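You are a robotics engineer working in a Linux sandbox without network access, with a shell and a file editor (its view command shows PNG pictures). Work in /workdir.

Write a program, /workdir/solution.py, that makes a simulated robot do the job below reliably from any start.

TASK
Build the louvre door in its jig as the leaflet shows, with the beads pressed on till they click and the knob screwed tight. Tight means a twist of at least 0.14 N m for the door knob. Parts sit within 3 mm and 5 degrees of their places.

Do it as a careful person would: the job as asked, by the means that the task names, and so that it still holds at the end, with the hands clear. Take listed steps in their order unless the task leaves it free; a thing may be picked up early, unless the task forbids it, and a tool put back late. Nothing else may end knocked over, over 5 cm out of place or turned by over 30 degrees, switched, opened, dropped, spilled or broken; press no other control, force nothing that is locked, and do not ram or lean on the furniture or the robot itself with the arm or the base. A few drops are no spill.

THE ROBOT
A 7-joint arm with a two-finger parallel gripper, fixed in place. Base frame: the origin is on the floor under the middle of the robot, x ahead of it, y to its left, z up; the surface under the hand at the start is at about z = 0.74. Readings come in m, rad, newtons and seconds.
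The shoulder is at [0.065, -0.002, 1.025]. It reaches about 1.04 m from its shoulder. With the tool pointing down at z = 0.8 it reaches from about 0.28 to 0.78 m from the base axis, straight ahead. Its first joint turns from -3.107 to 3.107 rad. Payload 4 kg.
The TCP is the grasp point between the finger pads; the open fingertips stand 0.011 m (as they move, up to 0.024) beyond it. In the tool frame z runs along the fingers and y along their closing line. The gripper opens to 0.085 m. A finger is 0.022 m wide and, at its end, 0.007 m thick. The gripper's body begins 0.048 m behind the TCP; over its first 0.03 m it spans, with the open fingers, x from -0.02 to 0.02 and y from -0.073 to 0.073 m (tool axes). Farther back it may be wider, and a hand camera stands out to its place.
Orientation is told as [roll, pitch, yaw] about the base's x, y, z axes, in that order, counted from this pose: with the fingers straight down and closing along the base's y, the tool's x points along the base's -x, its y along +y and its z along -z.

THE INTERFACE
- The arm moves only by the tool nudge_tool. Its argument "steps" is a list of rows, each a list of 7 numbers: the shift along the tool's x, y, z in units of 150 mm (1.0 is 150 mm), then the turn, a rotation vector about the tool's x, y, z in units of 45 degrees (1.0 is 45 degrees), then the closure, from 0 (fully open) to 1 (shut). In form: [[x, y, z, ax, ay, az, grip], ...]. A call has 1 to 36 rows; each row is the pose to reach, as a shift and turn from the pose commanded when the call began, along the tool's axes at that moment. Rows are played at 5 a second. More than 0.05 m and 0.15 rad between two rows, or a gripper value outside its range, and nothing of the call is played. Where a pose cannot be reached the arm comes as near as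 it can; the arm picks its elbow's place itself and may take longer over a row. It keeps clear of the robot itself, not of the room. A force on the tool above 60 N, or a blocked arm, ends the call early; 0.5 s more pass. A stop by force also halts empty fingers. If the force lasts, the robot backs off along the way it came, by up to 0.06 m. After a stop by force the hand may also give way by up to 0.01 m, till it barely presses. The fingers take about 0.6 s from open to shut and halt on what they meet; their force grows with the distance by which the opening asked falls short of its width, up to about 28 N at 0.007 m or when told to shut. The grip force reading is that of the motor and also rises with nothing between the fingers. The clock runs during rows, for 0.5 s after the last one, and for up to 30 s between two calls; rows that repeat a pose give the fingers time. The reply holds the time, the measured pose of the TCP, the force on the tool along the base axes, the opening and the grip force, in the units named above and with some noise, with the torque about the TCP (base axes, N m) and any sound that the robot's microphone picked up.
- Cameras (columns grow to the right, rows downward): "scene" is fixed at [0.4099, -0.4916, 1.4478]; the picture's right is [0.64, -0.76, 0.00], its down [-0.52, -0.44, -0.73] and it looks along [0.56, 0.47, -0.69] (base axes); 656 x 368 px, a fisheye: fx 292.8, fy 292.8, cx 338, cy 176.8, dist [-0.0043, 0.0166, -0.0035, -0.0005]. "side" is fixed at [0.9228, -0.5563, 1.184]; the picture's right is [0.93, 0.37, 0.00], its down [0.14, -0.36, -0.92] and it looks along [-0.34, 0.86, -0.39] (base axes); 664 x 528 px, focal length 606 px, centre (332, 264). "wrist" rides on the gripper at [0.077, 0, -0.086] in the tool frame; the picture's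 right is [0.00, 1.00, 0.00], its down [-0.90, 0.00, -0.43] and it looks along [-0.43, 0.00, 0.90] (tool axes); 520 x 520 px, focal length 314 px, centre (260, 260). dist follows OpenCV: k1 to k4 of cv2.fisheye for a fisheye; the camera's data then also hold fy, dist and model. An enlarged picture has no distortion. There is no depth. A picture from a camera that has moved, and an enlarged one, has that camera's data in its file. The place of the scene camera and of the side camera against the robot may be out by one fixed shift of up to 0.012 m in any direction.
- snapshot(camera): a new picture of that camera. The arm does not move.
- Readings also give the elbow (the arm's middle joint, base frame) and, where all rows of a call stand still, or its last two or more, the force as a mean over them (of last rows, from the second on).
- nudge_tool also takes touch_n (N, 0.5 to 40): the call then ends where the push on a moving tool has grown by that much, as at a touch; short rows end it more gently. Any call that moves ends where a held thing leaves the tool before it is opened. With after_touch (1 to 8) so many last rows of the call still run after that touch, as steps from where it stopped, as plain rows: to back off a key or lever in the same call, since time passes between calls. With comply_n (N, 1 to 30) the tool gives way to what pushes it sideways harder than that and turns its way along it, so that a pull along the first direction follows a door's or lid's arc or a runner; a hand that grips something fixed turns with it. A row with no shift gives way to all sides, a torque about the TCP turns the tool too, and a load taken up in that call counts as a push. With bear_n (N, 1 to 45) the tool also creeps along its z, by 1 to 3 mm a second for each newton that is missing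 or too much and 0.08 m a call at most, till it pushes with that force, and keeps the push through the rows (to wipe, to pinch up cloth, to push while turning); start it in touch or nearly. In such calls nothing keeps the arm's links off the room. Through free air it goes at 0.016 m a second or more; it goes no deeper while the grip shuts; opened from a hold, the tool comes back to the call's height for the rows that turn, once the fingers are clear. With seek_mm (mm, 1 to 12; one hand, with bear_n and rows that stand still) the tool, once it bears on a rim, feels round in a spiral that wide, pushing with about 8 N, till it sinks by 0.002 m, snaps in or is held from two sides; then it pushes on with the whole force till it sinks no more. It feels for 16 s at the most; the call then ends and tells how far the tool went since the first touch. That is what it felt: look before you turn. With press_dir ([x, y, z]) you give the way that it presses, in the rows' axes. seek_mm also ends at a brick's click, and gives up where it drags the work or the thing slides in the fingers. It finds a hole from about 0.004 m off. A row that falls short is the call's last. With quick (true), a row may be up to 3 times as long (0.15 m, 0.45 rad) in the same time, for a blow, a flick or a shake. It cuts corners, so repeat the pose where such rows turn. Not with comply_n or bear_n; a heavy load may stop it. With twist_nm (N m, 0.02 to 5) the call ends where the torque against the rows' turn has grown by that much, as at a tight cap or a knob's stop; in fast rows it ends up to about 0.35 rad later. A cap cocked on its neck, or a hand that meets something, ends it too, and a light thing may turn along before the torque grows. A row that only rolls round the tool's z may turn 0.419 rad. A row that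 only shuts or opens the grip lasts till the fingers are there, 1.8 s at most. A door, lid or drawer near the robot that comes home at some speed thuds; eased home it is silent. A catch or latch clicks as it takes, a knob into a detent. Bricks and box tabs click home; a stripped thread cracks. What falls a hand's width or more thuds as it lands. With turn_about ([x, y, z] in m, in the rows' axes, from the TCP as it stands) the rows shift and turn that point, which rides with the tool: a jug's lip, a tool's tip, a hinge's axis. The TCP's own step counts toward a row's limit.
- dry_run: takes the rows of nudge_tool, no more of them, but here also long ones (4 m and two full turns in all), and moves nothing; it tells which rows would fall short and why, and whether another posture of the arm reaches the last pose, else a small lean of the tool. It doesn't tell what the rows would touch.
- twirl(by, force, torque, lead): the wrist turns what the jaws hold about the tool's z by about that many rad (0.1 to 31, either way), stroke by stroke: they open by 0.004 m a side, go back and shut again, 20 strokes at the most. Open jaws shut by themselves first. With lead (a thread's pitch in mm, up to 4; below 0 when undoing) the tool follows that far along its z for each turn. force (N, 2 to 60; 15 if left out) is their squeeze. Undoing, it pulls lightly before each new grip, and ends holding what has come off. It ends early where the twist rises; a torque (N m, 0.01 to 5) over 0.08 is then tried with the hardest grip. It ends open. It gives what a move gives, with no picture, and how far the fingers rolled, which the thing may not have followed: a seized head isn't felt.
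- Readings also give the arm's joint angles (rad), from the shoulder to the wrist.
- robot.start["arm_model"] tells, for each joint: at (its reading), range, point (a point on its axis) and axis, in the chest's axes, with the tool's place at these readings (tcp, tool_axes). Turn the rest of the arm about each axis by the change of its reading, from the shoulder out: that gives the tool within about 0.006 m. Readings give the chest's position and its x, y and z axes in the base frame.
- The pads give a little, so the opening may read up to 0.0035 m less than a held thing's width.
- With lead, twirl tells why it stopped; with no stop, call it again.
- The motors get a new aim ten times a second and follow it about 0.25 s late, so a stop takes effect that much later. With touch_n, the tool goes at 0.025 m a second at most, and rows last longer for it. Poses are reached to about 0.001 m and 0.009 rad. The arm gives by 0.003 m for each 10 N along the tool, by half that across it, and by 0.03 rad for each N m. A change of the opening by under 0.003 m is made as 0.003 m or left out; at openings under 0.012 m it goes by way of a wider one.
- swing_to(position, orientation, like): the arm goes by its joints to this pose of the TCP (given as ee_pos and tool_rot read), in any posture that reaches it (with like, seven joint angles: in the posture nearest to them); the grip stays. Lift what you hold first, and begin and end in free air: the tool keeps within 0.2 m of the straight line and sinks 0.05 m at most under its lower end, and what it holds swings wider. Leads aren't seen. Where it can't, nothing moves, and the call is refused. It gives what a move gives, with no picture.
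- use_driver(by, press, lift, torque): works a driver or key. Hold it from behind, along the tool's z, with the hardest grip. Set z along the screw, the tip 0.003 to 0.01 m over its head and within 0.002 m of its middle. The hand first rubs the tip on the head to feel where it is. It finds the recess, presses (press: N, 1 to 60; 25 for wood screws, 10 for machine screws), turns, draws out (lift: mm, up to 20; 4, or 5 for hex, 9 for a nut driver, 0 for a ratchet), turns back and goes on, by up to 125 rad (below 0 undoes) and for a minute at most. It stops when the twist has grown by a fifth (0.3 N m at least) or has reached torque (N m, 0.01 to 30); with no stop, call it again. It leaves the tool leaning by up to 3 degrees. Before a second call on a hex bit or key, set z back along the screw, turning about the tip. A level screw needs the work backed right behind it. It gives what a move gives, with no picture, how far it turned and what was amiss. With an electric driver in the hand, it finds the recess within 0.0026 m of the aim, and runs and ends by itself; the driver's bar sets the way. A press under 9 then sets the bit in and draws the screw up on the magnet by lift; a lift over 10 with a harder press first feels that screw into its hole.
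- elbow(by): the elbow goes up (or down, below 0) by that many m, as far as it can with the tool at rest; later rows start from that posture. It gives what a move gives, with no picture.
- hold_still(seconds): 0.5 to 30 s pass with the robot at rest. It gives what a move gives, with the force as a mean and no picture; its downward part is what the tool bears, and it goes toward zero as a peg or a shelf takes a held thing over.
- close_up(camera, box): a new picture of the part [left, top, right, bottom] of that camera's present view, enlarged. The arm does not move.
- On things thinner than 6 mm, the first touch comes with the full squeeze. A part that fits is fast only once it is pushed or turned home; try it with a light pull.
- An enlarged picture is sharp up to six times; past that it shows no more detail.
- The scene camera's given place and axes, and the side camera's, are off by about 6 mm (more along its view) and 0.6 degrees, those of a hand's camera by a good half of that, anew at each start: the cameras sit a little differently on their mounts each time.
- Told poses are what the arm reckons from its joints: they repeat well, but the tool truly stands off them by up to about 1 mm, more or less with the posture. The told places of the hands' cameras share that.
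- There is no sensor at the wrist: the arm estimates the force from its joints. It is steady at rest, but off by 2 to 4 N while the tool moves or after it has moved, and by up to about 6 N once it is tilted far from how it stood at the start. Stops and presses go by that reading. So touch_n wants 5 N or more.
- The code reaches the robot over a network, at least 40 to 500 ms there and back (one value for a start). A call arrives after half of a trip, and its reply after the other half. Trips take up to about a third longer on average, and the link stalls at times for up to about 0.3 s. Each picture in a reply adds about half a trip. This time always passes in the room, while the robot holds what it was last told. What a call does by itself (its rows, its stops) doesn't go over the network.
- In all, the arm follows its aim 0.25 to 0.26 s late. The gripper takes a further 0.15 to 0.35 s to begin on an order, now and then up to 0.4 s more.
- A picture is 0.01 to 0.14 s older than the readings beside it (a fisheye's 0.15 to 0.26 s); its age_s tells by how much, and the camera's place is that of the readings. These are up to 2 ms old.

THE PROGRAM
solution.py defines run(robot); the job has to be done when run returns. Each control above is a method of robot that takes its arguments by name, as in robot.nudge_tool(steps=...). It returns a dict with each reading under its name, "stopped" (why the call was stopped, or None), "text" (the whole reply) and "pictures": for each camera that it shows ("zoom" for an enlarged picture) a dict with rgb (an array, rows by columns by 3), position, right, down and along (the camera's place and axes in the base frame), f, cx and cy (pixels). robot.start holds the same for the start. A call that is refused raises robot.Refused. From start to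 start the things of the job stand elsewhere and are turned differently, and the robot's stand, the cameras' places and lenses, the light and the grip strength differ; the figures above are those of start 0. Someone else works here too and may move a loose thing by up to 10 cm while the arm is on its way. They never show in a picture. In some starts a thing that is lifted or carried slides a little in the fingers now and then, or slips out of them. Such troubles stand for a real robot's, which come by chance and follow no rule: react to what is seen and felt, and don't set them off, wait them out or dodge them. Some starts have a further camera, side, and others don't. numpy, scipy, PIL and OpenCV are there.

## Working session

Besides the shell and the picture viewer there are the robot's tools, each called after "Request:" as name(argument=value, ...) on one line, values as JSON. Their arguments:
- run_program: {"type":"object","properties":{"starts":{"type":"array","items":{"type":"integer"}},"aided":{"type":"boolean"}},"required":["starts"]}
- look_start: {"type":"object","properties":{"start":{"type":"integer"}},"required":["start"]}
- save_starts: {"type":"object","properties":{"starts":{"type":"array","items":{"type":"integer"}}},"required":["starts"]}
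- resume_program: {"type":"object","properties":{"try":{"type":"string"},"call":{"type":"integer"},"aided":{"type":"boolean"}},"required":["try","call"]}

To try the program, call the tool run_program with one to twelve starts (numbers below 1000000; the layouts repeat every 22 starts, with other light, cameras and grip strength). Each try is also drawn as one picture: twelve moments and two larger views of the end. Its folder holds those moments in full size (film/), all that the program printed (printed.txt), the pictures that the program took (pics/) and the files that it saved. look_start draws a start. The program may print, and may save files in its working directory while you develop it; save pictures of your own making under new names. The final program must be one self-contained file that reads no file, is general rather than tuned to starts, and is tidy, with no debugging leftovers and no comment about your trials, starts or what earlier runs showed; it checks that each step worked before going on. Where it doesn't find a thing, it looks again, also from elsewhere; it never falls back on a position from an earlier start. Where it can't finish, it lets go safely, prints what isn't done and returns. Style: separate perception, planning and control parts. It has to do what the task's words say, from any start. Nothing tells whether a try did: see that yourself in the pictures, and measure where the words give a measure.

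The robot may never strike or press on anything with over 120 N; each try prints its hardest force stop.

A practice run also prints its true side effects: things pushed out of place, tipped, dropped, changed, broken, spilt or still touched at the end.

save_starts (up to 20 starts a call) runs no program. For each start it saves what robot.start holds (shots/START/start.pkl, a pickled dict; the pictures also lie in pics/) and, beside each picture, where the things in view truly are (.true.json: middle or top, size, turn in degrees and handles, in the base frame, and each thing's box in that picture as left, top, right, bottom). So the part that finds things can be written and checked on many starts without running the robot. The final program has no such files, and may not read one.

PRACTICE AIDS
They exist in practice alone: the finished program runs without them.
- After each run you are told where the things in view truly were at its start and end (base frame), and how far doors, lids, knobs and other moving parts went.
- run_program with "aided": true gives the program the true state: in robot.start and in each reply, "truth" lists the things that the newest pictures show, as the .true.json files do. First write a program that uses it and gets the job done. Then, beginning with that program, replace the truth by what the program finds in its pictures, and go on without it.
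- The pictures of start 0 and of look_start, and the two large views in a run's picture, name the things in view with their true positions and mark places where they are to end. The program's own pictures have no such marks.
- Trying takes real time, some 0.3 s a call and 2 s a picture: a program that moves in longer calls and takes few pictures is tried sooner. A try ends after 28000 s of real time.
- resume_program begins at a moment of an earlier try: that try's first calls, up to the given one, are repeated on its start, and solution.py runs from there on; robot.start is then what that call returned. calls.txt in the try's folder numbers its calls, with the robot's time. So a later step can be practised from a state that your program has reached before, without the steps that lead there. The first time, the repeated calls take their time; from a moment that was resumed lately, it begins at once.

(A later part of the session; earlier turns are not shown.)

```bash
cd /workdir; cat dev/src/30_planning.py dev/src/32_grips.py dev/src/40_control.py
```

```text
# ======================================================================================
# Planning
# ======================================================================================

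SHOULDER = np.array([60.0, 0.0, 1025.0])
UPPER_ARM, FOREARM, HAND = 420.8, 314.3, 309.5
DOWNWARD = turn(x=180)                  # the tool pointing down, its camera towards +x


def polar(pose):
    """A pose as azimuth, radius and height about the shoulder, the tool's lean (two numbers) and its twist."""
    away = pose[:3, 3] - SHOULDER
    axes = turn(z=-heading(away)) @ frame(axes=pose[:3, :3])
    hinge = np.cross((0, 0, -1), axes[:3, 2])
    lean = hinge / max(norm(hinge), 1e-9) * np.degrees(np.arctan2(norm(hinge), -axes[2, 2]))
    return np.array([heading(away), norm(away[:2]), pose[2, 3], *lean[:2], heading((turn(*-lean) @ axes)[:2, 0])])


def from_polar(values):
    azimuth, radius, height, lean_x, lean_y, twist = values
    return (shift(*SHOULDER[:2]) @ turn(z=azimuth) @ shift(radius, 0, height)
            @ turn(lean_x, lean_y) @ turn(z=twist) @ DOWNWARD)


def reachable(pose, slack=6.0):
    """Whether the arm gets there with its elbow up and no joint at its end."""
    wrist = pose[:3, 3] - HAND * pose[:3, 2] - SHOULDER
    distance = norm(wrist)
    if not 270 < distance < UPPER_ARM + FOREARM - slack or norm(wrist[:2]) < 215:
        return False
    bend = np.arccos((FOREARM ** 2 + distance ** 2 - UPPER_ARM ** 2) / (2 * FOREARM * distance))
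    forearm = turn(z=heading(wrist)) @ turn(y=np.degrees(bend - np.arcsin(wrist[2] / distance)))
    return forearm[:3, 0] @ pose[:3, 2] > np.cos(np.radians(114 - slack / 3)) and abs(polar(pose)[5]) < 150


def steps_between(start, end, length, angle):
    step = difference(start, end)
    return max(norm(step[:3]) / length, norm(step[3:]) / angle)


def straight(start, end, length, angle=5.0):
    """Poses along the straight way, without its start."""
    count = max(1, int(np.ceil(steps_between(start, end, length, angle))))
    return [start @ offset(difference(start, end) * k / count) for k in range(1, count + 1)]


def sweep(stations, length=42.0, angle=6.5):
    """Poses along the way through these polar stations, starting and ending gently."""
    fine = [a + (b - a) * t for a, b in zip(stations, stations[1:]) for t in np.arange(10) / 10] + [stations[-1]]
    poses = [from_polar(values) for values in fine]
    way = np.cumsum([0] + [steps_between(a, b, length, angle) + 1e-6 for a, b in zip(poses, poses[1:])])
    count = int(np.ceil(way[-1])) + 2
    pace = np.minimum(np.minimum(np.arange(1, count + 1), np.arange(count, 0, -1)) / 3 + 1 / 6, 1)
    marks = np.cumsum(pace) / pace.sum() * way[-1]
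    return [from_polar([np.interp(mark, way, column) for column in np.array(fine).T]) for mark in marks]


class World:
    """What is known to stand on the table."""

    def __init__(self):
        self.things = []
        self.fitted = {}                # those that are in the door, by their places
        self.table = None               # the corners of its top
        self.clutter = None             # places on it where something unknown stands

    def all(self, *shapes):
        return [thing for thing in self.things if thing.shape in shapes]

    def loose(self, *shapes):
        return [thing for thing in self.all(*shapes) if thing not in self.fitted.values()]

    def add(self, shape, pose):
        self.things.append(Thing(shape, pose))
        return self.things[-1]

    def bare(self, points):
        """How far these points keep from the table's edge and from the clutter, seen from above."""
        margin = inside(self.table, points).min()
        return min(margin, cKDTree(self.clutter).query(points[:, :2])[0].min()) if margin > 0 else margin

    def clearance(self, points, ignore=(), floor=TABLE_Z):
        return clearance(points, [thing for thing in self.things if thing not in ignore], floor)

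    def route(self, start, twist, goal, body, ignore=()):
        """The lowest clear way for these points of the tool frame; `twist` is the last joint's angle."""
        first, last = polar(start), polar(goal)
        first[5] = twist + wrap(first[5] - twist)
        room = [self.clearance(apply(pose, body), ignore) for pose in (start, goal)]
        if room[1] < 1:
            raise Setback('the place to go to is taken')
        ways = [[first, last]]
        for lean, rise, radius in itertools.product((1, 0.5, 0), (0, 25, 60, 120, 200, 300), (1000, 620, 520, 420, 330)):
            top = max(first[2], last[2]) + rise
            turning = [np.r_[end[0], min(end[1], radius), top, lean * end[3:5], end[5]] for end in (first, last)]
            ways.append([first, *turning, last])
        for detours in np.random.default_rng(0).uniform(-1, 1, (200, 2, 6)) * (12, 160, 80, 0, 0, 20) + (0, -90, 80, 0, 0, 0):
            ways.append([first, *([first, last] + detours), last])
        for margin, stations in itertools.product((14, 6, 2), ways):
            needed = min(margin, min(room) - 1.5)
            if all((abs(first[5]) > 145 or reachable(pose, 1)) and self.clearance(apply(pose, body), ignore) >= needed
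                   for pose in sweep(stations, 20, 4)):
                return sweep(stations)
        raise Setback('no clear way')

    def viewpoint(self, target, distance, yaw, gap, lean=0.0, slant=10.0, tilt=0.0):
        """A clear tool pose from which the camera sees the target, `slant` degrees off the tool's axis."""
        azimuth = heading(target - SHOULDER)
        for more, farther, aside in itertools.product((0, 8, 16, 24, 32, 42, 52), (0, 50), (0, 180, 90, -90)):
            axes = turn(z=azimuth) @ turn(y=-lean - more) @ turn(z=yaw + aside - azimuth) @ turn(y=tilt) @ DOWNWARD
            ray = (distance + farther) * np.array([-np.sin(np.radians(slant)), 0, np.cos(np.radians(slant))])
            pose = shift(*target) @ axes @ shift(*-(ray + CAMERA_MOUNT[:3, 3]))
            if reachable(pose, 12) and self.clearance(apply(pose, hand_points(gap))) > 18:
                return pose
        raise Setback('no place to look from')
# ---- grips ---------------------------------------------------------------------------

def upright(thing):
    return thing.pose[2, 2] > 0.97


def ready(thing):
    """Whether a part lies so that it can be taken for good; a bead that stands on its pins tips too easily."""
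    return upright(thing) and (thing.shape is not BEAD or thing.position[2] > TABLE_Z + 9.5)


def stance(thing):
    """The frame in which a part is gripped (level under its middle, x along it), with its width and height there."""
    if ready(thing):
        return thing.pose, thing.shape.width, thing.shape.high[2]
    level = shift(*thing.position) @ turn(z=heading(thing.pose[:3, 2 if thing.shape in (PEG, KNOB) else 0]))
    corners = apply(inv(level) @ thing.pose, np.vstack(thing.shape.pieces))
    low, high = corners.min(0), corners.max(0)
    return level @ shift(*(low + high)[:2] / 2, low[2]), *(high - low)[1:]


class Grip:
    """A way to take a part: the tool's pose in the part's frame, and the opening to come in with."""

    def __init__(self, attitude, width, place, low, play, yaw, pitch, roll, skew):
        self.width, self.opening = width, width + play
        axes = turn(x=roll) @ turn(z=yaw + skew) @ turn(y=pitch) @ DOWNWARD
        self.upper_tip = low + width * abs(axes[2, 1])
        middle = (low + self.upper_tip) / 2 + 11 * abs(axes[2, 0])
        tool = shift(place, 0, middle) @ axes @ shift(z=-fingertip(width))
        self.pose = inv(attitude) @ tool
        self.grasp = inv(tool) @ shift(place) @ turn(z=skew) @ shift(-place) @ attitude     # the part in the shut hand


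class Hold:
    """How a kind of part is taken. The best values come first in each list."""

    def __init__(self, places, lows, plays, lift, yaws=(0, 180), pitches=(0, 10, 20)):
        self.places = places            # along the part
        self.lows = lows                # height of the fingertips over its underside
        self.plays = plays              # by how much the fingers open wider than the part
        self.lift, self.yaws, self.pitches = lift, yaws, pitches

    def grips(self, rough, lean):
        """(cost, arguments of Grip), the cheapest first.

        Rough grips only serve to move a part to a better spot; they roll by `lean` where they can.
        """
        def either(*sizes):
            return sorted({sign * size for size in sizes for sign in (1, -1)})

        leans = itertools.product(either(*self.pitches), [0], [0])
        if rough:
            leans = itertools.product(either(*range(0, 71, 10)), either(0, 8, 16, 24), either(0, 12, 24))
        options = itertools.product(self.places, self.lows if rough else self.lows[:1], self.plays, self.yaws, leans)
        return sorted((abs(place) / 30 + self.lows.index(low) + 0.5 * self.plays.index(play)
                       + abs(pitch) / 12 + abs(roll - lean) / 5 + abs(skew) / 8, (place, low, play, yaw, pitch, roll, skew))
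                      for place, low, play, yaw, (pitch, roll, skew) in options)


ALL_ROUND = tuple(range(0, 360, 45))
STILE_HOLD = Hold((0, -20, 20, -40, 40, -65, 65), (14, 6, 24), (20, 12, 5, 30), 45)
HOLDS = {KNOB_STILE: STILE_HOLD, PLAIN_STILE: STILE_HOLD,
         RAIL: Hold((0, -25, 25, -50, 50, -70, 70), (14, 6), (20, 10, 32), 45),
         PEG: Hold((0,), (30,), (14, 8), 35, ALL_ROUND),
         SLAT: Hold((0, -15, 15), (21,), (9, 7), 40),
         BEAD: Hold((-28, 28, -50, 50, -75, 75, -100, 100), (1.5, 3), (16, 9, 28), 30),
         KNOB: Hold((0,), (10,), (20, 10), 30, ALL_ROUND, [0])}
BACK_OFF = 50.0                         # how far from a grip the hand stops for a last look
LEAD = 45.0                             # from how far a part is brought to its goal, at the most


def choose_grip(world, thing, goals=None):
    """The best (grip, goal) that takes a part to one of these poses; without goals, any grip that lifts it."""
    hold, best = HOLDS[thing.shape], (np.inf, None, None)
    level, width, height = stance(thing)
    attitude = inv(level) @ thing.pose
    for cost, arguments in hold.grips(goals is None, wrap(heading(attitude[1:3, 1]), 90) / 2):
        if cost > best[0]:
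            break
        grip = Grip(attitude, width, *arguments)
        tool = thing.pose @ grip.pose
        if grip.upper_tip > 0.8 * height or not all(reachable(*place) for place in (
                [tool], [shift(z=hold.lift) @ tool, 2], [tool @ shift(z=-BACK_OFF)])):
            continue
        hand = hand_points(grip.opening)
        ways = [apply(tool @ shift(z=-back), hand) for back in (0, 12, 25, BACK_OFF)] + [apply(tool, hand_points(width))]
        room = min(world.clearance(np.vstack(ways), [thing]), thing.shape.distance(apply(grip.pose, hand)).min())
        if room < 0.6:
            continue
        cost += 3 * ramp(room, 5, 1) + (polar(tool)[5] / 110) ** 2
        for goal in [None] if goals is None else goals:
            total = cost
            if goal is not None:
                there, over = goal @ grip.pose, goal @ shift(z=LEAD) @ grip.pose
                if not (reachable(there) and reachable(over)) or world.clearance(apply(there, hand_points(width)), [thing]) < 0:
                    continue
                total += (polar(there)[5] / 110) ** 2
            if total < best[0]:
                best = (total, grip, goal)
    return best[1:]


def table_spots(world, thing, grasp):
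    """Poses on the bare table for a part, as high and as tilted as it is now; the handiest first."""
    tool, body = thing.pose @ inv(grasp), thing.shape.skin()
    options = []
    for azimuth, radius, twist in grid(range(-80, 101, 6), (640, 580, 520, 460, 700), (0, 30, -30, 60, -60, 90, -90)):
        pose = from_polar([azimuth, radius, tool[2, 3], 0, 0, 0]) @ inv(DOWNWARD)
        pose = pose @ turn(z=twist - heading(tool[:3, 1]) - 90) @ frame(axes=tool[:3, :3]) @ grasp
        outline = apply(pose, body)
        room = min(world.clearance(outline, [thing], floor=0), world.bare(outline))
        if room > 12:
            options.append((abs(radius - 620) / 60 + abs(twist) / 45 + (45 - min(room, 45)) / 6, len(options), pose))
    return [pose for _, _, pose in sorted(options)]


def rest_spots(world, thing):
    """Poses on the bead rest for a bead that leans as it does now."""
    attitude = inv(stance(thing)[0]) @ thing.pose
    poses = [rest.pose @ shift(0, y, 12.2) @ turn(z=yaw) @ attitude
             for rest in world.all(REST) for y in (0, 24, -24) for yaw in (0, 180)]
    body = BEAD.skin()
    return [pose for pose in poses if world.clearance(apply(pose, body), [thing, *world.all(REST)], floor=0) > 8]


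def choose_spot(world, thing, grip):
    """Where the hand can leave a part so as to take it anew in a better way."""
    for pose in rest_spots(world, thing) if thing.shape is BEAD else table_spots(world, thing, grip.grasp):
        there = pose @ inv(grip.grasp)
        if (reachable(there) and reachable(shift(z=25) @ there) and reachable(there @ shift(z=-BACK_OFF))
                and world.clearance(apply(there, hand_points(grip.width + 18)), [thing]) > 0.5):
            return pose
    raise Setback(f'no free spot for the {thing.shape.name}')
# ======================================================================================
# Control
# ======================================================================================

class Arm:
    """Moves the tool to poses in the base frame, as the hand camera tells that frame."""

    def __init__(self, robot):
        self.robot, self.reply = robot, robot.start
        self.optics = Optics()
        self.bias = np.zeros(3)                 # what the camera's account adds to the tool's position
        self.accounts = []                      # for each picture, the tool's pose as read and as the camera tells it
        self.aim = self.pose                    # the pose last commanded
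        self.closure = 1 - min(self.gap / FULL_GAP, 1)
        self.held = None                        # the part in the hand, with its pose in the tool frame
        self.heard = ''                         # the sounds since this was last cleared

    @property
    def pose(self):
        axes = Rotation.from_euler('xyz', self.reply['tool_rot']).as_matrix() @ np.diag([-1, 1, -1])
        return frame(1000 * np.asarray(self.reply['ee_pos']) + self.bias, axes)

    @property
    def gap(self):
        return 1000 * self.reply['finger_gap']

    @property
    def force(self):
        return np.asarray(self.reply.get('mean force', self.reply['force']), float)

    @property
    def twist(self):
        return np.degrees(self.reply['joint angles'][6])

    def call(self, control, **arguments):
        try:
            reply = getattr(self.robot, control)(**arguments)
        except self.robot.Refused as refusal:
            raise Setback(f'the robot has refused: {refusal}') from refusal
        self.heard += str(reply.get('heard', ''))
        if 'ee_pos' in reply:
            self.reply = reply
        if self.held and (self.gap < 2.5 or 'left the tool' in str(reply.get('stopped'))):
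            lost, self.held, self.aim = self.held, None, self.pose
            raise Dropped(lost.shape.name, apply(self.pose, lost.position))
        return reply

    def rows(self, poses):
        return [[*map(float, difference(self.aim, pose) / (150, 150, 150, 45, 45, 45)), float(self.closure)]
                for pose in poses]

    def play(self, poses, rest=1, **options):
        """Goes through the poses; False where the robot has stopped before the last of them."""
        poses = list(poses) + [poses[-1]] * rest
        while poses:
            count = 1
            while count < min(36, len(poses)) and norm(difference(self.aim, poses[count])[3:]) < 130:
                count += 1
            self.call('nudge_tool', steps=self.rows(poses[:count]), **options)
            if self.reply['stopped'] or 'out of reach' in self.reply['text']:
                self.aim = self.stopping_place([self.aim] + poses[:count])
                return False
            self.aim, poses = poses[count - 1], poses[count:]
        return True

    def stopping_place(self, poses):
        """The pose that stays commanded after a call through these poses has been cut short."""
        row = re.search(r'row (\d+)', self.reply['stopped'] or '')
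        if not row or "row's line" not in self.reply['stopped']:
            return self.pose
        end = min(int(row[1]), len(poses) - 1)
        while end > 1 and steps_between(poses[end - 1], poses[end], 0.1, 0.1) < 1:
            end -= 1
        step, gone = difference(poses[end - 1], poses[end]), difference(poses[end - 1], self.pose)
        return poses[end - 1] @ offset(step * (gone[:3] @ step[:3]) / max(step[:3] @ step[:3], 0.01))

    def line(self, goal, step=20.0, rest=1, **options):
        return self.play(straight(self.aim, goal, step), rest, **options)

    def touch(self, *goals, force=7.0, step=3.0):
        """Goes slowly through these poses; True where it has met something on the way."""
        legs = zip((self.aim, *goals), goals)
        return not self.play([pose for a, b in legs for pose in straight(a, b, step, 1.5)], touch_n=force)

    def bear(self, force, seconds=2.4, **options):
        """Pushes straight down with this force; begins in touch."""
        self.play([self.aim] * int(5 * seconds), bear_n=force, press_dir=[float(-v) for v in self.aim[2, :3]], **options)
        self.aim = self.pose

    def twirl(self, angle):
        """Turns a thing on a thread of a millimetre's pitch, up to a twist safely over the 0.14 N m that count as tight."""
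        reply = self.call('twirl', by=angle, force=25, torque=0.2, lead=float(np.sign(angle)))
        self.aim = self.pose
        return reply

    def travel(self, world, goal, ignore=()):
        """Goes to a pose by a clear way."""
        body = hand_points(self.gap)
        if self.held:
            body = np.vstack([body, apply(self.held.pose, self.held.shape.skin())])
        if not self.play(world.route(self.aim, self.twist, goal, body, ignore), rest=2):
            raise Setback('the arm was stopped on its way')
        self.arrive(goal)

    def arrive(self, goal):
        """In free air, makes good what the tool's pose differs from the one thought to be commanded."""
        for _ in range(3):
            if steps_between(self.aim, self.pose, 1.1, 0.6) < 1:
                self.aim = self.aim @ offset(difference(self.aim, self.pose) / 4)
                return
            self.aim = self.pose
            if norm(self.force) > 15 or not self.line(goal, 5, rest=2):
                break
        if steps_between(self.aim, self.pose, 3, 1.5) > 1 or steps_between(self.aim, goal, 1, 1) > 1:
            raise Setback('the arm has not got there')

    def withdraw(self, goal):
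        """Goes straight out of a contact, to a pose in free air."""
        self.line(goal, 12, rest=2)
        self.arrive(goal)

    def set_gap(self, gap):
        self.closure = float(np.clip(1 - gap / FULL_GAP, 0, 1))
        self.play([self.aim], rest=3)

    def look(self):
        view = View(self.call('snapshot', camera='wrist')['pictures']['wrist'], self.gap, self.optics)
        self.accounts.append((shift(*-self.bias) @ self.pose, view.told @ inv(CAMERA_MOUNT)))
        bias, displacement = reconcile(self.accounts)
        self.aim, self.bias = shift(*bias - self.bias) @ self.aim, bias
        self.optics.mount = shift(*displacement) @ CAMERA_MOUNT
        return view

    def close_up(self, view, points, margin=12.0):
        """An enlarged picture of these points; `view` is a whole picture from the present pose."""
        points = np.atleast_2d(points)
        pixels, size = view.project(points), view.rgb.shape[0]
        half = np.clip(np.ptp(pixels, axis=0).max() / 2 + margin * view.scale(points).max(), size / 12, size / 2)
        middle = np.clip((pixels.min(0) + pixels.max(0)) / 2, half, size - half)
        corner, side = np.floor(middle - half).astype(int), int(2 * half)
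        reply = self.call('close_up', camera='wrist', box=[int(v) for v in (*corner, *(corner + side))])
        return View(reply['pictures']['zoom'], self.gap, self.optics)
```

```bash
cd /workdir; cat dev/src/50_lookout.py dev/src/52_handler.py
```

```text
# ======================================================================================
# The job: looking
# ======================================================================================

LYING = (6, 6, 0.03, 0.005, 0.005, 3)   # how far a first guess may be off, for a thing that lies flat
KIT = (((RACK,), 1), (STILES, 2), ((RAIL,), 2), ((BEAD,), 2), ((BLOCK,), 1), ((REST,), 1), ((KNOB,), 1))


class Lookout:
    """Moves the camera about and keeps the world up to date."""

    def __init__(self, arm, world):
        self.arm, self.world = arm, world
        self.surveys = 0

    def look_from(self, pose):
        self.arm.travel(self.world, pose)
        return self.arm.look()

    def look_at(self, target, distance, yaw=None, **options):
        yaw = heading(target - SHOULDER) if yaw is None else yaw
        return self.look_from(self.world.viewpoint(target, distance, yaw, self.arm.gap, **options))

    def look_round(self, target, distance):
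        """Pictures of one spot from four sides."""
        outward = heading(target - SHOULDER)
        return [self.look_at(target, distance, outward + aside, slant=slant, tilt=tilt)
                for aside, slant, tilt in ((90, 12, 10), (0, 14, 0), (0, 2, -26), (-90, 12, 10))]

    def survey(self):
        """Pictures of the whole table, from an inner and an outer ring about the robot; other ones each time."""
        first, views, azimuths = np.clip(polar(self.arm.aim)[0], -70, 70) + 13 * (self.surveys % 3), [], []
        self.surveys += 1
        for way in (np.arange(first, 125, 30), np.arange(first - 30, -125, -30)):
            for azimuth in way:
                views.append(self.look_from(from_polar([azimuth, 410, 1150, 0, -10, 0])))
                if shows_table(views[-1]):
                    azimuths.append(azimuth)
                elif azimuths:
                    break
        for azimuth in sorted(azimuths):
            views.append(self.look_from(from_polar([azimuth, 600, 1130, 0, -33, 0])))
        return views

    def find_the_kit(self):
        """Finds the table and what stands on it; returns the jig's pose."""
        world, views = self.world, self.survey()
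        self.arm.optics.table_colour = table_colour(views)
        if self.arm.optics.table_colour is None:
            raise Setback('the table is not in view')
        world.table = table_outline(views)
        world.things = [Thing(LEAFLET, pose) for pose in search(views, LEAFLET_PATTERN, 1, world.table)]
        found = search(views, JIG_PATTERN, 1, world.table, world.things)
        if not found:
            raise Setback('the jig is not in view')
        facing_away = found[0][:3, 1] @ (found[0][:3, 3] - SHOULDER) > 0
        jig = self.gauge(found[0] @ shift(z=BOARD) @ turn(z=0 if facing_away else 180))
        world.add(JIG, jig)
        world.add(FENCES, jig)
        if not self.take_stock(views):
            self.take_stock(self.survey())
        return jig

    def gauge(self, jig):
        """Calibrates the camera on the empty jig; returns the jig's exact pose."""
        yaw = heading(jig[:3, 1])
        views = [self.look_at(apply(jig, (x, y, 10)), distance, yaw + more, lean=lean, slant=slant)
                 for x, y, distance, more, lean, slant in ((0, 70, 330, 0, 22, 10), (-158, 100, 160, 90, 0, 10),
                                                           (0, 0, 330, 90, 0, 20), (0, 0, 400, 0, 0, 8),
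                                                           (158, -100, 150, 0, 0, 10), (0, 0, 330, -90, 0, 20))]
        jig, error = calibrate(views, jig)
        if error > 0.6:
            self.arm.optics.mount_error = np.eye(4)
            raise Setback('the jig cannot be made out')
        return jig

    def take_stock(self, views):
        """Adds what a survey shows of the things that are still missing; True if none is missing then."""
        world = self.world
        for (shape, *alike), count in KIT:
            for pose in self.matches(views, shape, count - len(world.all(shape, *alike)), world.things):
                holder = world.add(shape, pose)
                part, places = CONTENTS.get(shape, (None, ()))
                for place in places:
                    world.add(part, holder.pose @ place)
        world.clutter = clutter(views, world.table, world.things)
        return all(len(world.all(*shapes)) == count for shapes, count in KIT)

    def matches(self, views, shape, count, known, near=None):
        """Rough poses of things of this shape; a bead is taken to be as high as on its rest."""
        poses = search(views, PATTERNS[shape], count, self.world.table, known, near)
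        return [pose @ shift(z=12 if shape is BEAD else 0) for pose in poses]

    def nearest_match(self, view, thing, unsure):
        """The rough pose at which a picture shows the thing, leaving out all but the `unsure` things."""
        known = [other for other in self.world.things if other not in unsure]
        poses = self.matches([view], thing.shape, 2, known, thing.position)
        return min(poses, key=lambda pose: norm(pose[:3, 3] - thing.position), default=None)

    def locate(self, thing):
        """Looks at a loose part or the peg block from near by; corrects its pose and those of moved neighbours."""
        world, near = self.world, 2.4 * max(thing.shape.high[0], 80)
        if thing.shape in (SLAT, PEG):
            for tilt, slant in ((0, 22), (-18, -4)):
                self.look_at(thing.position, 300, slant=slant, tilt=tilt)
            raise RuntimeError('stray')
        for distance, aside in ((near, 0), (400, 0), (near, 60), (400, -60)):
            view = self.look_at(thing.position, distance, heading(thing.position - SHOULDER) + aside, slant=12)
            moved = [other for other in world.loose(*STILES, RAIL, BEAD, KNOB) if other is not thing and has_gone(view, other)]
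            pose = self.nearest_match(view, thing, [thing, *moved, *(world.loose(PEG) if thing.shape is BLOCK else ())])
            if pose is not None and self.make_out(view, thing, pose):
                while moved:
                    pose = self.nearest_match(view, moved[-1], moved)
                    neighbour = moved.pop()
                    neighbour.pose = neighbour.pose if pose is None else pose
                return
        world.things.remove(thing)
        raise Setback(f'the {thing.shape.name} is not to be seen')

    def make_out(self, view, thing, pose):
        """Gives the thing the exact pose near this rough one; False where the pictures do not bear it out."""
        views, freedom = [view], LYING
        if thing.shape is BEAD:
            outward = heading(pose[:3, 3] - SHOULDER)
            across = outward + wrap(heading(pose[:3, 0]) + 90 - outward, 180)
            views = [self.look_at(pose[:3, 3], 240, across, slant=slant, tilt=tilt) for slant, tilt in ((22, 0), (-4, -18))]
            freedom = (4, 4, 0.02, 0.05, 0.01, 2)
        if thing.shape is KNOB:
            views = [self.arm.close_up(view, pose[:3, 3], margin=50)]
        guesses = [guess for guess in ways_to_lie(thing.shape, pose) if guess.shape.name not in self.world.fitted]
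        fit = best_fit(views, guesses, freedom, screens=self.world.all(LEAFLET))
        if fit.support() < 0.55 or fit.shape in (*STILES, RAIL) and fit.support(NOTCH, SPOT) < 0.6:
            return False
        thing.shape, thing.pose, thing.astray = fit.shape, fit.pose, False
        return True

    def locate_pegs(self):
        """Takes a close look at the peg block, and sets the pegs in its holes."""
        block = self.world.all(BLOCK)[0]
        self.locate(block)
        for peg, place in zip(self.world.all(PEG), CONTENTS[BLOCK][1]):
            peg.pose = block.pose @ place
# ======================================================================================
# The job: taking, carrying and leaving parts
# ======================================================================================

IN_HAND = (3, 0.3, 2, 0.4, 3, 0.3)      # how far a part may sit off its planned place in the hand
GAUGED = (3, 0.3, 0.05, 0.1, 0.01, 0.3)  # the same once its height and pitch have been felt
UNTILTED = (3, 1, 2, 0.01, 0.01, 0.01)  # the same for a part whose tilt does not show


class Handler:
    """Takes parts up, brings them somewhere and lets go of them."""

    def __init__(self, arm, world, lookout):
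        self.arm, self.world, self.lookout = arm, world, lookout
        self.taken = None               # the part last taken, at the pose where it lay

    @property
    def part_pose(self):
        return self.arm.pose @ self.arm.held.pose

    def tool_for(self, part_pose):
        return part_pose @ inv(self.arm.held.pose)

    def fetch(self, thing, goals):
        """Takes a part so that it can be set at one of these poses, and returns that one."""
        for _ in range(4):
            grip, goal = choose_grip(self.world, thing, goals) if ready(thing) else (None, None)
            if grip:
                self.take(thing, grip)
                return goal
            grip, _ = choose_grip(self.world, thing)
            if not grip or thing.shape in (SLAT, PEG):
                break
            spot = choose_spot(self.world, thing, grip)
            self.take(thing, grip)
            self.leave(spot)
            self.lookout.locate(thing)
        raise Setback(f'no way to take the {thing.shape.name}')

    def last_look(self, thing):
        """Checks from just over a part that it still lies as it did, and corrects its pose."""
        views, freedom, above = [self.arm.look()], (3, 3, 0.2, 0.05, 0.05, 1.5), -np.inf
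        if thing.shape in (PEG, KNOB):
            views.append(self.arm.close_up(views[0], apply(thing.pose, np.vstack(thing.shape.solids))))
            freedom = (2, 2, 0.05, 0.05, 0.05, 0.001)
        if thing.shape is PEG:
            freedom, above = (1, 1, 0.05, 1.5, 1.5, 0.001), 15
        for x, y in ((0, 0), *ring(4, 4)):
            fit = Fit(views, thing.shape, thing.pose @ shift(x, y), freedom, 3, self.world.all(LEAFLET), above=above)
            if fit.support() > 0.6:
                thing.pose = fit.pose
                return
        raise Setback(f'the {thing.shape.name} is no longer where it was')

    def take(self, thing, grip):
        arm, shape = self.arm, thing.shape
        arm.set_gap(grip.opening)
        arm.travel(self.world, thing.pose @ grip.pose @ shift(z=-BACK_OFF))
        thing.astray = True
        self.last_look(thing)
        tool = thing.pose @ grip.pose
        if arm.touch(tool @ shift(z=20 - BACK_OFF), tool, force=9, step=5) or difference(tool, arm.pose)[2] < -2.5:
            arm.withdraw(tool @ shift(z=-BACK_OFF))
            raise Setback(f'something is in the way at the {shape.name}')
        arm.set_gap(0)
        if not -3 < arm.gap - grip.width < 6:
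            arm.set_gap(grip.opening)
            arm.withdraw(tool @ shift(z=-BACK_OFF))
            raise Setback(f'the fingers have missed the {shape.name}')
        self.world.things.remove(thing)
        self.taken, thing.astray = thing, False
        arm.held = Thing(shape, grip.grasp)
        arm.line(shift(z=HOLDS[shape].lift) @ arm.aim, 8)

    def lose(self, position):
        """Notes that the part has fallen from this position."""
        self.taken.pose, self.taken.astray = frame((*position[:2], TABLE_Z), self.taken.pose[:3, :3]), True
        self.world.things.append(self.taken)

    def hover(self, part_pose, *marks, freedom=IN_HAND):
        """Brings the part to a pose and checks its place in the hand; returns pictures, with close-ups of the marks."""
        arm = self.arm
        arm.travel(self.world, self.tool_for(part_pose))
        views = [arm.look()]
        views += [arm.close_up(views[0], points) for points in marks]
        pivot = inv(arm.held.pose)[:3, 3] - (0, 0, 12)
        best = None
        for down, pitch in grid((0, 5, 10) if freedom[2] > 1 else [0], (0, -5, 5, -10, 10) if freedom[4] > 1 else [0]):
            guess = views[0].hand @ arm.held.pose @ shift(*pivot - (0, 0, down)) @ turn(y=pitch) @ shift(*-pivot)
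            fit = Fit(views, arm.held.shape, guess, freedom, reach=3, pivot=shift(*pivot))
            best = fit if best is None or fit.support() > best.support() + 0.03 else best
            if best.support() > 0.8:
                break
        if best.support() < 0.5:
            raise Setback(f'the {arm.held.shape.name} does not sit as it should in the fingers')
        arm.held.pose = inv(views[0].hand) @ best.pose
        return views

    def stand_on(self, pose):
        """Stands the part on a level surface for a moment, which levels it in the fingers and tells its height there."""
        arm = self.arm
        arm.travel(self.world, self.tool_for(shift(z=18) @ pose))
        touched = arm.touch(self.tool_for(shift(z=-12) @ pose), force=8)
        step = difference(pose, self.part_pose)
        if touched:
            arm.held.pose = inv(arm.pose) @ pose @ offset(step * (1, 1, 0, 1, 0, 1))
        arm.line(shift(z=15) @ arm.aim)
        if not touched:
            raise Setback(f'the {arm.held.shape.name} does not sit as it should in the fingers')

    def hand_over(self):
        """Counts the part among the things on the table again, as astray until it has been checked."""
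        thing = self.taken
        thing.pose, thing.astray, self.arm.held = self.part_pose, True, None
        self.world.things.append(thing)
        return thing

    def let_go(self, play=12, rise=BACK_OFF):
        """Opens the hand and draws it back."""
        arm, thing = self.arm, self.hand_over()
        arm.set_gap(arm.gap + play)
        arm.withdraw(arm.aim @ shift(z=-rise))
        return thing

    def leave(self, spot):
        """Sets the part down."""
        self.arm.travel(self.world, self.tool_for(shift(z=25) @ spot))
        self.arm.touch(self.tool_for(shift(z=-35) @ spot), force=6)
        self.let_go(min(18, self.arm.gap))

    def upright_at(self, point, gap):
        """The tool pointing down, turned as it is now, with its fingertips at this point."""
        return shift(*point) @ turn(z=heading(self.arm.aim[:3, 1]) + 90) @ DOWNWARD @ shift(z=-fingertip(gap))

    def press(self, point, force, over=25):
        """Presses on a point with the shut fingertips, coming from `over` it; returns how far above it they end."""
        arm, tool = self.arm, self.upright_at(point, 0)
        arm.set_gap(0)
        arm.line(shift(z=over) @ tool)
        if arm.touch(shift(z=-12) @ tool) and force:
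            arm.bear(force)
        height = arm.pose[2, 3] - tool[2, 3]
        arm.withdraw(shift(z=over) @ tool)
        return height
```

```bash
cd /workdir; cat dev/src/54_builder.py; cat dev/tails/drop.py dev/tails/trace.py dev/tails/log.py dev/tails/t1.py; cat dev/build.py
```

```text
# ======================================================================================
# The job: the leaflet's steps
# ======================================================================================

ATTEMPTS = 7


def both_ways(pose):
    return [pose, pose @ turn(z=180)]


def all_round(pose):
    return [pose @ turn(z=yaw) for yaw in ALL_ROUND]


class Builder:
    """Builds the door step by step."""

    def __init__(self, robot):
        self.arm, self.world = Arm(robot), World()
        self.lookout = Lookout(self.arm, self.world)
        self.handler = Handler(self.arm, self.world, self.lookout)
        self.jig = None
        self.goal = None                # where the part in the hand is to go

    def steps(self):
        """The job as (name, method, arguments)."""
        return [('finding the kit', self.begin), ('first stile', self.stile), ('second stile', self.stile),
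                ('left rail', self.rail, -1), ('right rail', self.rail, 1),
                *[(f'peg {k + 1}', self.peg, *corner) for k, corner in enumerate(itertools.product((-1, 1), (-1, 1)))],
                *[(f'slat {k + 1}', self.slat, k) for k in range(len(SLOT_X))],
                ('far bead', self.bead, PLAIN_STILE), ('near bead', self.bead, KNOB_STILE),
                ('knob', self.knob), ('tightening the knob', self.tighten)]

    def build(self):
        steps = self.steps()
        while steps and self.attempt(*steps[0]):
            steps.pop(0)
        self.attempt('clearing off', self.clear_off)
        print('Not done: ' + ', '.join(name for name, *_ in steps) if steps else 'The door is built.')

    def attempt(self, name, step, *arguments):
        """Tries a step until it has worked. A part that will not go in is put back and taken anew."""
        for count in range(ATTEMPTS):
            try:
                if self.arm.held and (self.goal is None or count % 3 == 0):
                    self.handler.leave(self.handler.taken.pose)
                step(*arguments)
                return True
            except Setback as setback:
                print(f'{name}: {setback}')
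                if isinstance(setback, Dropped):
                    self.handler.lose(setback.position)
        return False

    def begin(self):
        self.jig = self.lookout.find_the_kit()

    def clear_off(self):
        if self.arm.held:
            self.arm.touch(shift(z=-150) @ self.arm.aim)
            self.handler.let_go()
        self.arm.set_gap(FULL_GAP / 2)
        if self.jig is not None:
            self.lookout.look_at(self.jig[:3, 3], 300)

    # ---- what the steps share --------------------------------------------------------

    def fetch(self, shapes, goals):
        """Takes a part of these shapes, unless one is in the hand; returns the pose among goals(part) that it goes to."""
        if not self.arm.held:
            self.goal = None
            if not self.world.loose(*shapes):
                self.lookout.take_stock(self.lookout.survey())
            if not self.world.loose(*shapes):
                raise Setback(f'no {shapes[0].name} is to be found')
            thing = min(self.world.loose(*shapes), key=lambda thing: (
                thing.tries - 1.5 * thing.astray, norm(thing.position - (SHOULDER + self.jig[:3, 3]) / 2)))
            thing.tries += 1
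            if thing.astray or thing.shape not in (SLAT, PEG):
                self.lookout.locate(thing)
            self.goal = self.handler.fetch(thing, goals(thing))
        return self.goal.copy()

    def lower(self, *part_poses, **options):
        """Moves the held part slowly through these poses; True where it has met something."""
        return self.arm.touch(*map(self.handler.tool_for, part_poses), **options)

    def end_first(self, entry, half, dip):
        """Lets a bar into a gap that it only just fits: one end goes in and up to its wall, then the other."""
        tilt = turn(y=np.degrees(dip / half))
        return self.lower(entry @ shift(-1.5, 0, 7) @ tilt, entry @ shift(-1.5) @ tilt,
                          entry @ shift(1.3) @ tilt, entry @ shift(1.3, 0, -dip), force=14, step=1.5)

    def height_over(self, goal):
        return difference(goal, self.handler.part_pose)[2]

    def settle(self, goal, within):
        """Sees to it that the held part is down to within so much of its goal, feeling round for it if need be."""
        for options in ({}, {'seek_mm': 4}):
            if self.height_over(goal) > within:
                self.arm.bear(12, **options)
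        if self.height_over(goal) > within:
            self.back_out(goal)

    def back_out(self, goal):
        self.arm.withdraw(shift(*30 * goal[:3, 2]) @ self.arm.aim)
        raise Setback(f'the {self.arm.held.shape.name} does not go in')

    def confirm(self, thing, goal):
        """Checks by a picture that a part which has been let go lies at its goal."""
        fit = Fit([self.arm.look()], thing.shape, goal, (1, 1, 0.3, 0.1, 0.1, 0.3), reach=2.5)
        if fit.support() < 0.6 or (abs(difference(goal, fit.pose)) > (2.5, 1.7, 2, 2, 1, 1)).any():
            raise Setback(f'the {thing.shape.name} does not lie as it should')

    def accept(self, place, thing, pose):
        self.world.fitted[place], thing.pose, thing.astray = thing, pose, False

    def sight(self, views, thing):
        """Corrects the pose of a stile or rail in the door by these pictures."""
        screens = [*self.world.all(PEG, BEAD), Thing(self.arm.held.shape, self.handler.part_pose)]
        fit = Fit(views, thing.shape, thing.pose, (1, 1, 0.02, 0.003, 0.003, 0.3), reach=2.5, screens=screens)
        if fit.support() > 0.5 and steps_between(thing.pose, fit.pose, 2.4, 1.5) < 1:
            thing.pose = fit.pose

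    # ---- the steps -------------------------------------------------------------------

    def stile(self):
        goal = self.fetch(STILES, lambda thing: [self.jig @ shift(y=-STILE_Y * slot_side(thing.shape))])
        self.handler.hover(goal @ shift(z=22))
        outward = -slot_side(self.arm.held.shape)
        self.lower(goal @ shift(z=16), goal @ shift(z=5), goal @ shift(0, outward, 4.5), goal @ shift(0, outward, -7), force=12)
        self.settle(goal, 1.8)
        thing = self.handler.let_go()
        self.confirm(thing, goal)
        self.accept(thing.shape.name, thing, goal)

    def rail(self, side):
        goal = self.fetch([RAIL], lambda _: both_ways(self.jig @ shift(side * RAIL_X) @ turn(z=90)))
        self.handler.hover(goal @ shift(z=38))
        outward = shift(*self.jig[:3, 0] * side * 1.2)
        self.end_first(outward @ goal @ shift(z=15), 66, 3.2)
        self.lower(outward @ goal @ shift(z=9), goal @ shift(z=5), goal @ shift(z=-8), force=14)
        self.settle(goal, 1.8)
        thing = self.handler.let_go()
        self.confirm(thing, goal)
        self.accept(('rail', side), thing, goal)

    def peg(self, x, y):
        if not any(peg.tries for peg in self.world.all(PEG)):
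            self.lookout.locate_pegs()
        rail, corner = self.world.fitted['rail', x], self.jig @ shift(x * RAIL_X, y * STILE_Y)
        goal = self.fetch([PEG], lambda _: all_round(corner @ shift(z=3)))
        self.sight(self.handler.hover(goal @ shift(z=41), apply(corner, [(0, 0, 30), (0, 0, 55)])), rail)
        goal[:3, 3] = min(apply(rail.pose, grid((-STILE_Y, STILE_Y), [0], [0])), key=lambda hole: norm(hole - corner[:3, 3]))
        self.lower(goal @ shift(z=38), goal @ shift(z=3), force=12, step=2)
        self.settle(goal, 25)
        out = max(self.height_over(goal), 3)
        thing = self.handler.let_go(rise=out + 20)
        if not any(abs(self.handler.press(apply(goal, (0, 0, 42)), force, out + 15)) < 2 for force in (25, 45)):
            raise Setback('the peg does not go home')
        self.accept(('peg', x, y), thing, goal)

    def slat(self, index):
        slot = self.jig @ shift(SLOT_X[index], 0, 30) @ turn(y=45) @ turn(z=90)
        depth = 19.5 if index < len(SLOT_X) - 1 else 8      # the rail keeps the hand from going deep into the last one
        mouth = self.fetch([SLAT], lambda _: both_ways(slot @ shift(z=-depth))) @ shift(z=depth)
        self.handler.stand_on(self.jig @ shift(RAIL_X, 0, 30) @ turn(z=heading((inv(self.jig) @ mouth)[:3, 0])))
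        self.handler.hover(mouth @ shift(-16 * np.sign(inv(self.arm.held.pose)[0, 0]), 0, 22), freedom=GAUGED)
        self.end_first(mouth @ shift(z=0.5), 73.5, 5)
        self.lower(mouth @ shift(z=-depth), force=10)
        if self.height_over(mouth) > -6:
            self.back_out(mouth)
        thing, goal = self.handler.let_go(6), mouth @ shift(z=-SLOT_DEPTH)
        self.confirm(thing, goal)
        if self.push_slat(goal) > 2.5:
            raise Setback('the slat does not go home')
        self.accept(('slat', index), thing, goal)

    def push_slat(self, goal):
        """Pushes a slat down its slots with the shut fingers; returns by how much it still stands out."""
        arm, top = self.arm, goal @ shift(z=30)
        axes = turn(*-25 * self.jig[:3, 1]) @ frame(axes=arm.aim[:3, :3])
        far, near, home = (shift(*apply(top, (0, 0, back)) + (0, 0, 1)) @ axes @ shift(z=-fingertip(0)) for back in (45, 28, 0.5))
        arm.set_gap(0)
        arm.line(far)
        arm.touch(near, home, force=10, step=5)
        short = (arm.pose[:3, 3] - home[:3, 3]) @ top[:3, 2]
        arm.withdraw(far)
        return short

    def bead(self, shape):
        stile, side = self.world.fitted[shape.name], slot_side(shape)
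        seat = inv(stile.pose) @ self.fetch([BEAD], lambda _: both_ways(stile.pose @ shift(0, side * PIN_Y, 30)))
        self.sight(self.handler.hover(stile.pose @ shift(0, -24 * side, 32) @ seat), stile)
        goal, self.arm.heard = stile.pose @ seat, ''
        self.arm.line(self.handler.tool_for(goal @ shift(z=30)))
        self.lower(goal @ shift(z=12), goal @ shift(z=-8), force=10, step=1.5)
        self.settle(goal, 4)
        thing = self.handler.let_go()
        self.confirm(thing, goal)
        for x, force in ((0, 30), (0, 45), (-PIN_X, 45), (PIN_X, 45)):
            if 'snap' not in self.arm.heard:
                self.handler.press(apply(goal, (x, 0, 8)), force)
        if 'snap' not in self.arm.heard:
            raise Setback('the bead has not clicked')
        self.accept(('bead', side), thing, goal)

    def knob(self):
        stud = self.world.fitted[KNOB_STILE.name].pose @ shift(0, STUD_Y, 30)
        goal = self.fetch([KNOB], lambda _: all_round(stud @ shift(z=6))) @ shift(z=-6)
        self.handler.hover(goal @ shift(z=35), apply(goal, [(0, 0, 0), (0, 0, 60)]), freedom=UNTILTED)
        self.lower(goal @ shift(z=20), goal @ shift(z=-5), force=7, step=2)
        self.settle(goal, 9.5)
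        self.accept('knob', self.handler.hand_over(), goal)

    def tighten(self):
        arm, knob = self.arm, self.world.fitted['knob']
        tight = any('torque asked' in self.screw(knob, 31) for _ in range(5))
        height = self.handler.press(apply(knob.pose, (0, 0, 32)), 0)
        if tight and height > 1.5:          # it has jammed on its way down
            self.screw(knob, -2 * np.pi * np.clip(7 - height, 1, 2))
        if abs(height) > 1.5 or not tight:
            raise Setback('the knob is not screwed down')

    def screw(self, knob, angle):
        """Turns the knob on its stud, with the fingertips just clear of the bead; returns why the turning has ended."""
        arm, tool = self.arm, self.handler.upright_at(apply(knob.pose, (0, 0, 14)), KNOB.width)
        arm.set_gap(KNOB.width + 16)
        ending = 'blocked' if arm.touch(tool, force=10, step=5) else str(arm.twirl(angle)['stopped'])
        arm.set_gap(KNOB.width + 16)
        arm.withdraw(shift(z=45) @ arm.aim)
        return ending


def run(robot):
    Builder(robot).build()
# practice only: lets go of a carried part after a random way
RNG = [None]; BUDGET = [None]; WANT = [lambda name: None]
_play0 = Arm.play
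def _play(s, poses, rest=1, **o):
    poses = list(poses)
    if s.held and BUDGET[0] is not None and 'bear_n' not in o:
        prev = s.aim
        for k, p in enumerate(poses):
            BUDGET[0] -= norm(p[:3, 3] - prev[:3, 3]); prev = p
            if BUDGET[0] < 0:
                BUDGET[0] = None; lost, s.held = s.held, None
                go = (poses + [poses[-1]] * 4)[:k + 4]
                if k > 24: _play0(s, go[:k - 8], 0, **o); go = go[k - 8:]; k = 8
                if 'touch_n' in o: go = go[:k + 1] + [go[k]] * 3
                rows = s.rows(go); c = float(np.clip(1 - (s.gap + 5) / FULL_GAP, 0, 1))
                for r in rows[max(k - 1, 0):]: r[6] = c
                s.call('nudge_tool', steps=rows, **o); s.aim = s.pose; s.closure = c
                at = apply(s.pose, lost.position)
                s.line(shift(z=12) @ s.aim)
                tr(f'  PROVOKED {lost.shape.name} at {apply(inv(B[0].jig), at).round()}')
                raise Dropped(lost.shape.name, at)
    return _play0(s, poses, rest, **o)
Arm.play = _play
_take1 = Handler.take
def _take_d(s, thing, grip):
    if RNG[0] is None: RNG[0] = np.random.default_rng(int(abs(s.arm.pose[:3, 3]).sum() * 1000) % 100000)
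    BUDGET[0] = WANT[0](thing.shape.name)
    return _take1(s, thing, grip)
Handler.take = _take_d
def _wrap(cls, name, after):
    f = getattr(cls, name)
    def g(self, *a, **k):
        r = f(self, *a, **k); after(self, r, *a, **k); return r
    setattr(cls, name, g)
TR = []
KNOWN = ('clock', 'ee_pos', 'tool_rot', 'force', 'moment', 'finger_gap', 'gripper_force', 'joint angles', 'elbow', 'chest position', 'chest axes', 'mean force', 'stopped')
CALLS = [0]
class Counting:
    def __init__(s, r): s.r = r; s.start = r.start; s.Refused = r.Refused
    def __getattr__(s, n):
        f = getattr(s.r, n)
        def g(**k):
            CALLS[0] += 1; r = f(**k)
            if n not in ('snapshot', 'close_up'):
                o = {a: b for a, b in k.items() if a != 'steps'}
                tr(f"  #{CALLS[0]} {n[:5]} n={len(k.get('steps', []))} {o or ''} F={np.round(r.get('mean force', r['force']), 1)} gap={r['finger_gap']*1000:.1f} {(r['stopped'] or '').replace('the force on the tool changed by as much as was asked; the commanded pose now lies on the row', 'TOUCH').replace('s line, as far along as the tool got', '')} {' / '.join(l for l in r['text'].splitlines() if l.split(':')[0] not in KNOWN and not l.startswith(('joints allow', 'stopped')))[:260]}")
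            return r
        return g
def tr(s): TR.append(s)
B = [None]
def rel(T): return difference(B[0].jig, T) if B[0] is not None and B[0].jig is not None else six(T)
def _played(self, r, poses, *a, **k):
    TR[-1] += f" | err={difference(poses[-1], self.pose).round(1)}" + (f" part={apply(inv(B[0].jig), (self.pose @ self.held.pose)[:3, 3]).round(1)}" if self.held else '')
_wrap(Arm, 'play', _played)
_wrap(Arm, 'look', lambda s, r: tr(f"  view {r.index} q={np.round(s.reply['joint angles'], 1)}"))
FITS = []
def _fitted(s, r, views, shape, guess, *a, **k):
    FITS.append((len(TR), [v.index for v in views], shape.name, guess, s.pose, [(t.shape.name, t.pose) for t in k.get('screens', ())]))
    if shape is not JIG: tr(f"  fit{len(FITS)-1} {shape.name} v{[v.index for v in views]} d={difference(guess, s.pose)} sup={s.support():.2f}/{s.support(NOTCH, SPOT):.2f} n={s.weights.sum():.0f}")
_wrap(Fit, '__init__', _fitted)
def save(extra=None):
    b = B[0]; open('trace.txt', 'w').write('\n'.join(TR) + '\n')
    dump(dict(colour=b.arm.optics.table_colour, mount=b.arm.optics.mount_error, J=b.jig, fits=FITS, things=[(t.shape.name, t.pose) for t in b.world.things]))
import pickle, time
np.set_printoptions(precision=2, suppress=True, linewidth=170)
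LOG = []
_init = View.__init__
def _view_init(self, picture, gap, optics):
    _init(self, picture, gap, optics)
    self.index = len(LOG)
    LOG.append(dict({k: v for k, v in picture.items() if k != 'rgb'}, gap=gap / 1000, png=cv2.imencode('.png', self.rgb)[1]))
View.__init__ = _view_init
def six(T): return difference(np.eye(4), T)
def dump(extra=None): pickle.dump((LOG, extra), open('log.pkl', 'wb'))
RESUME = None
CKPT = []
def checkpoint(step):
    b = B[0]; a = b.arm; T = b.world.things
    CKPT.append(pickle.loads(pickle.dumps(dict(step=step, calls=CALLS[0], things=[(t.shape.name, t.pose) for t in T], marks=[(t.astray, t.tries) for t in T], fitted={k: T.index(t) for k, t in b.world.fitted.items() if t in T},
        arm=(a.aim, a.bias, a.closure, a.accounts), optics=vars(a.optics), jig=b.jig, table=b.world.table, clutter=b.world.clutter))))
    pickle.dump(CKPT, open('ckpt.pkl', 'wb'))
def restore(c):
    b = B[0]; a = b.arm; S = {s.name: s for s in globals().values() if isinstance(s, Shape)}
    for (n, p), m in zip(c['things'], c['marks']): t = b.world.add(S[n], p); t.astray, t.tries = m
    b.world.fitted = {k: b.world.things[i] for k, i in c['fitted'].items()}
    a.aim, a.bias, a.closure, a.accounts = c['arm']; vars(a.optics).update(c['optics']); b.jig, b.world.table, b.world.clutter = c['jig'], c['table'], c['clutter']; CALLS[0] = c['calls']
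_print = print
def print(*a): tr('!! ' + ' '.join(map(str, a))); _print(*a)
_wrap(Handler, 'press', lambda s, r, *a, **k: tr(f'  press height {r:.2f}'))
_wrap(Builder, 'push_slat', lambda s, r, *a, **k: tr(f'  push short {r:.2f}'))
_ginit = Grip.__init__
def _grip_init(s, a, w, *args): _ginit(s, a, w, *args); s.args = args
Grip.__init__ = _grip_init
_take = Handler.take
def _taken(s, thing, grip): tr(f'  take {thing.shape.name} at {rel(thing.pose).round(0)} {grip.args} w={grip.width:.1f}'); return _take(s, thing, grip)
Handler.take = _taken
_steps = Builder.steps; _attempt = Builder.attempt
STEP = [-1]; LAST = 99
def _att(s, name, *a):
    names = [n for n, *_ in _steps(s)] + ['clearing off']; STEP[0] = k = names.index(name) - 1
    if k >= 0 and not s.arm.held: checkpoint(k)
    tr(f'== {k} {name}')
    return _attempt(s, name, *a)
Builder.attempt = _att
Builder.steps = lambda s: _steps(s)[RESUME['step'] + 1 if RESUME else 0:LAST + 2]
def run(robot):
    b = B[0] = Builder(Counting(robot))
    try:
        if RESUME: restore(RESUME)
        b.build()
    except Exception as e:
        import traceback; tr(traceback.format_exc()); print('END', repr(e))
    save()
import sys,glob,pickle,base64,zlib
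src=''.join(open(f).read().rstrip('\n')+'\n\n\n' for f in sorted(glob.glob('/workdir/dev/src/*.py')))
src=src.rstrip('\n')+'\n'
open('/workdir/dev/prog.py','w').write(src)
for t in sys.argv[1:]:
    if t.startswith('resume:'):
        _,run,step=t.split(':'); C=pickle.load(open(f'/workdir/runs/{run}/ckpt.pkl','rb'))
        c=[c for c in C if c['step']==int(step)][0]; print('resume at call',c['calls'])
        src+=f"\nimport base64,zlib\nRESUME=pickle.loads(zlib.decompress(base64.b64decode({base64.b64encode(zlib.compress(pickle.dumps(c)))!r})))\n"
    else: src+='\n\n'+open(f'/workdir/dev/tails/{t}.py').read()
open('/workdir/solution.py','w').write(src)
compile(src,'solution.py','exec'); print('built',len(src.splitlines()),'lines')
```

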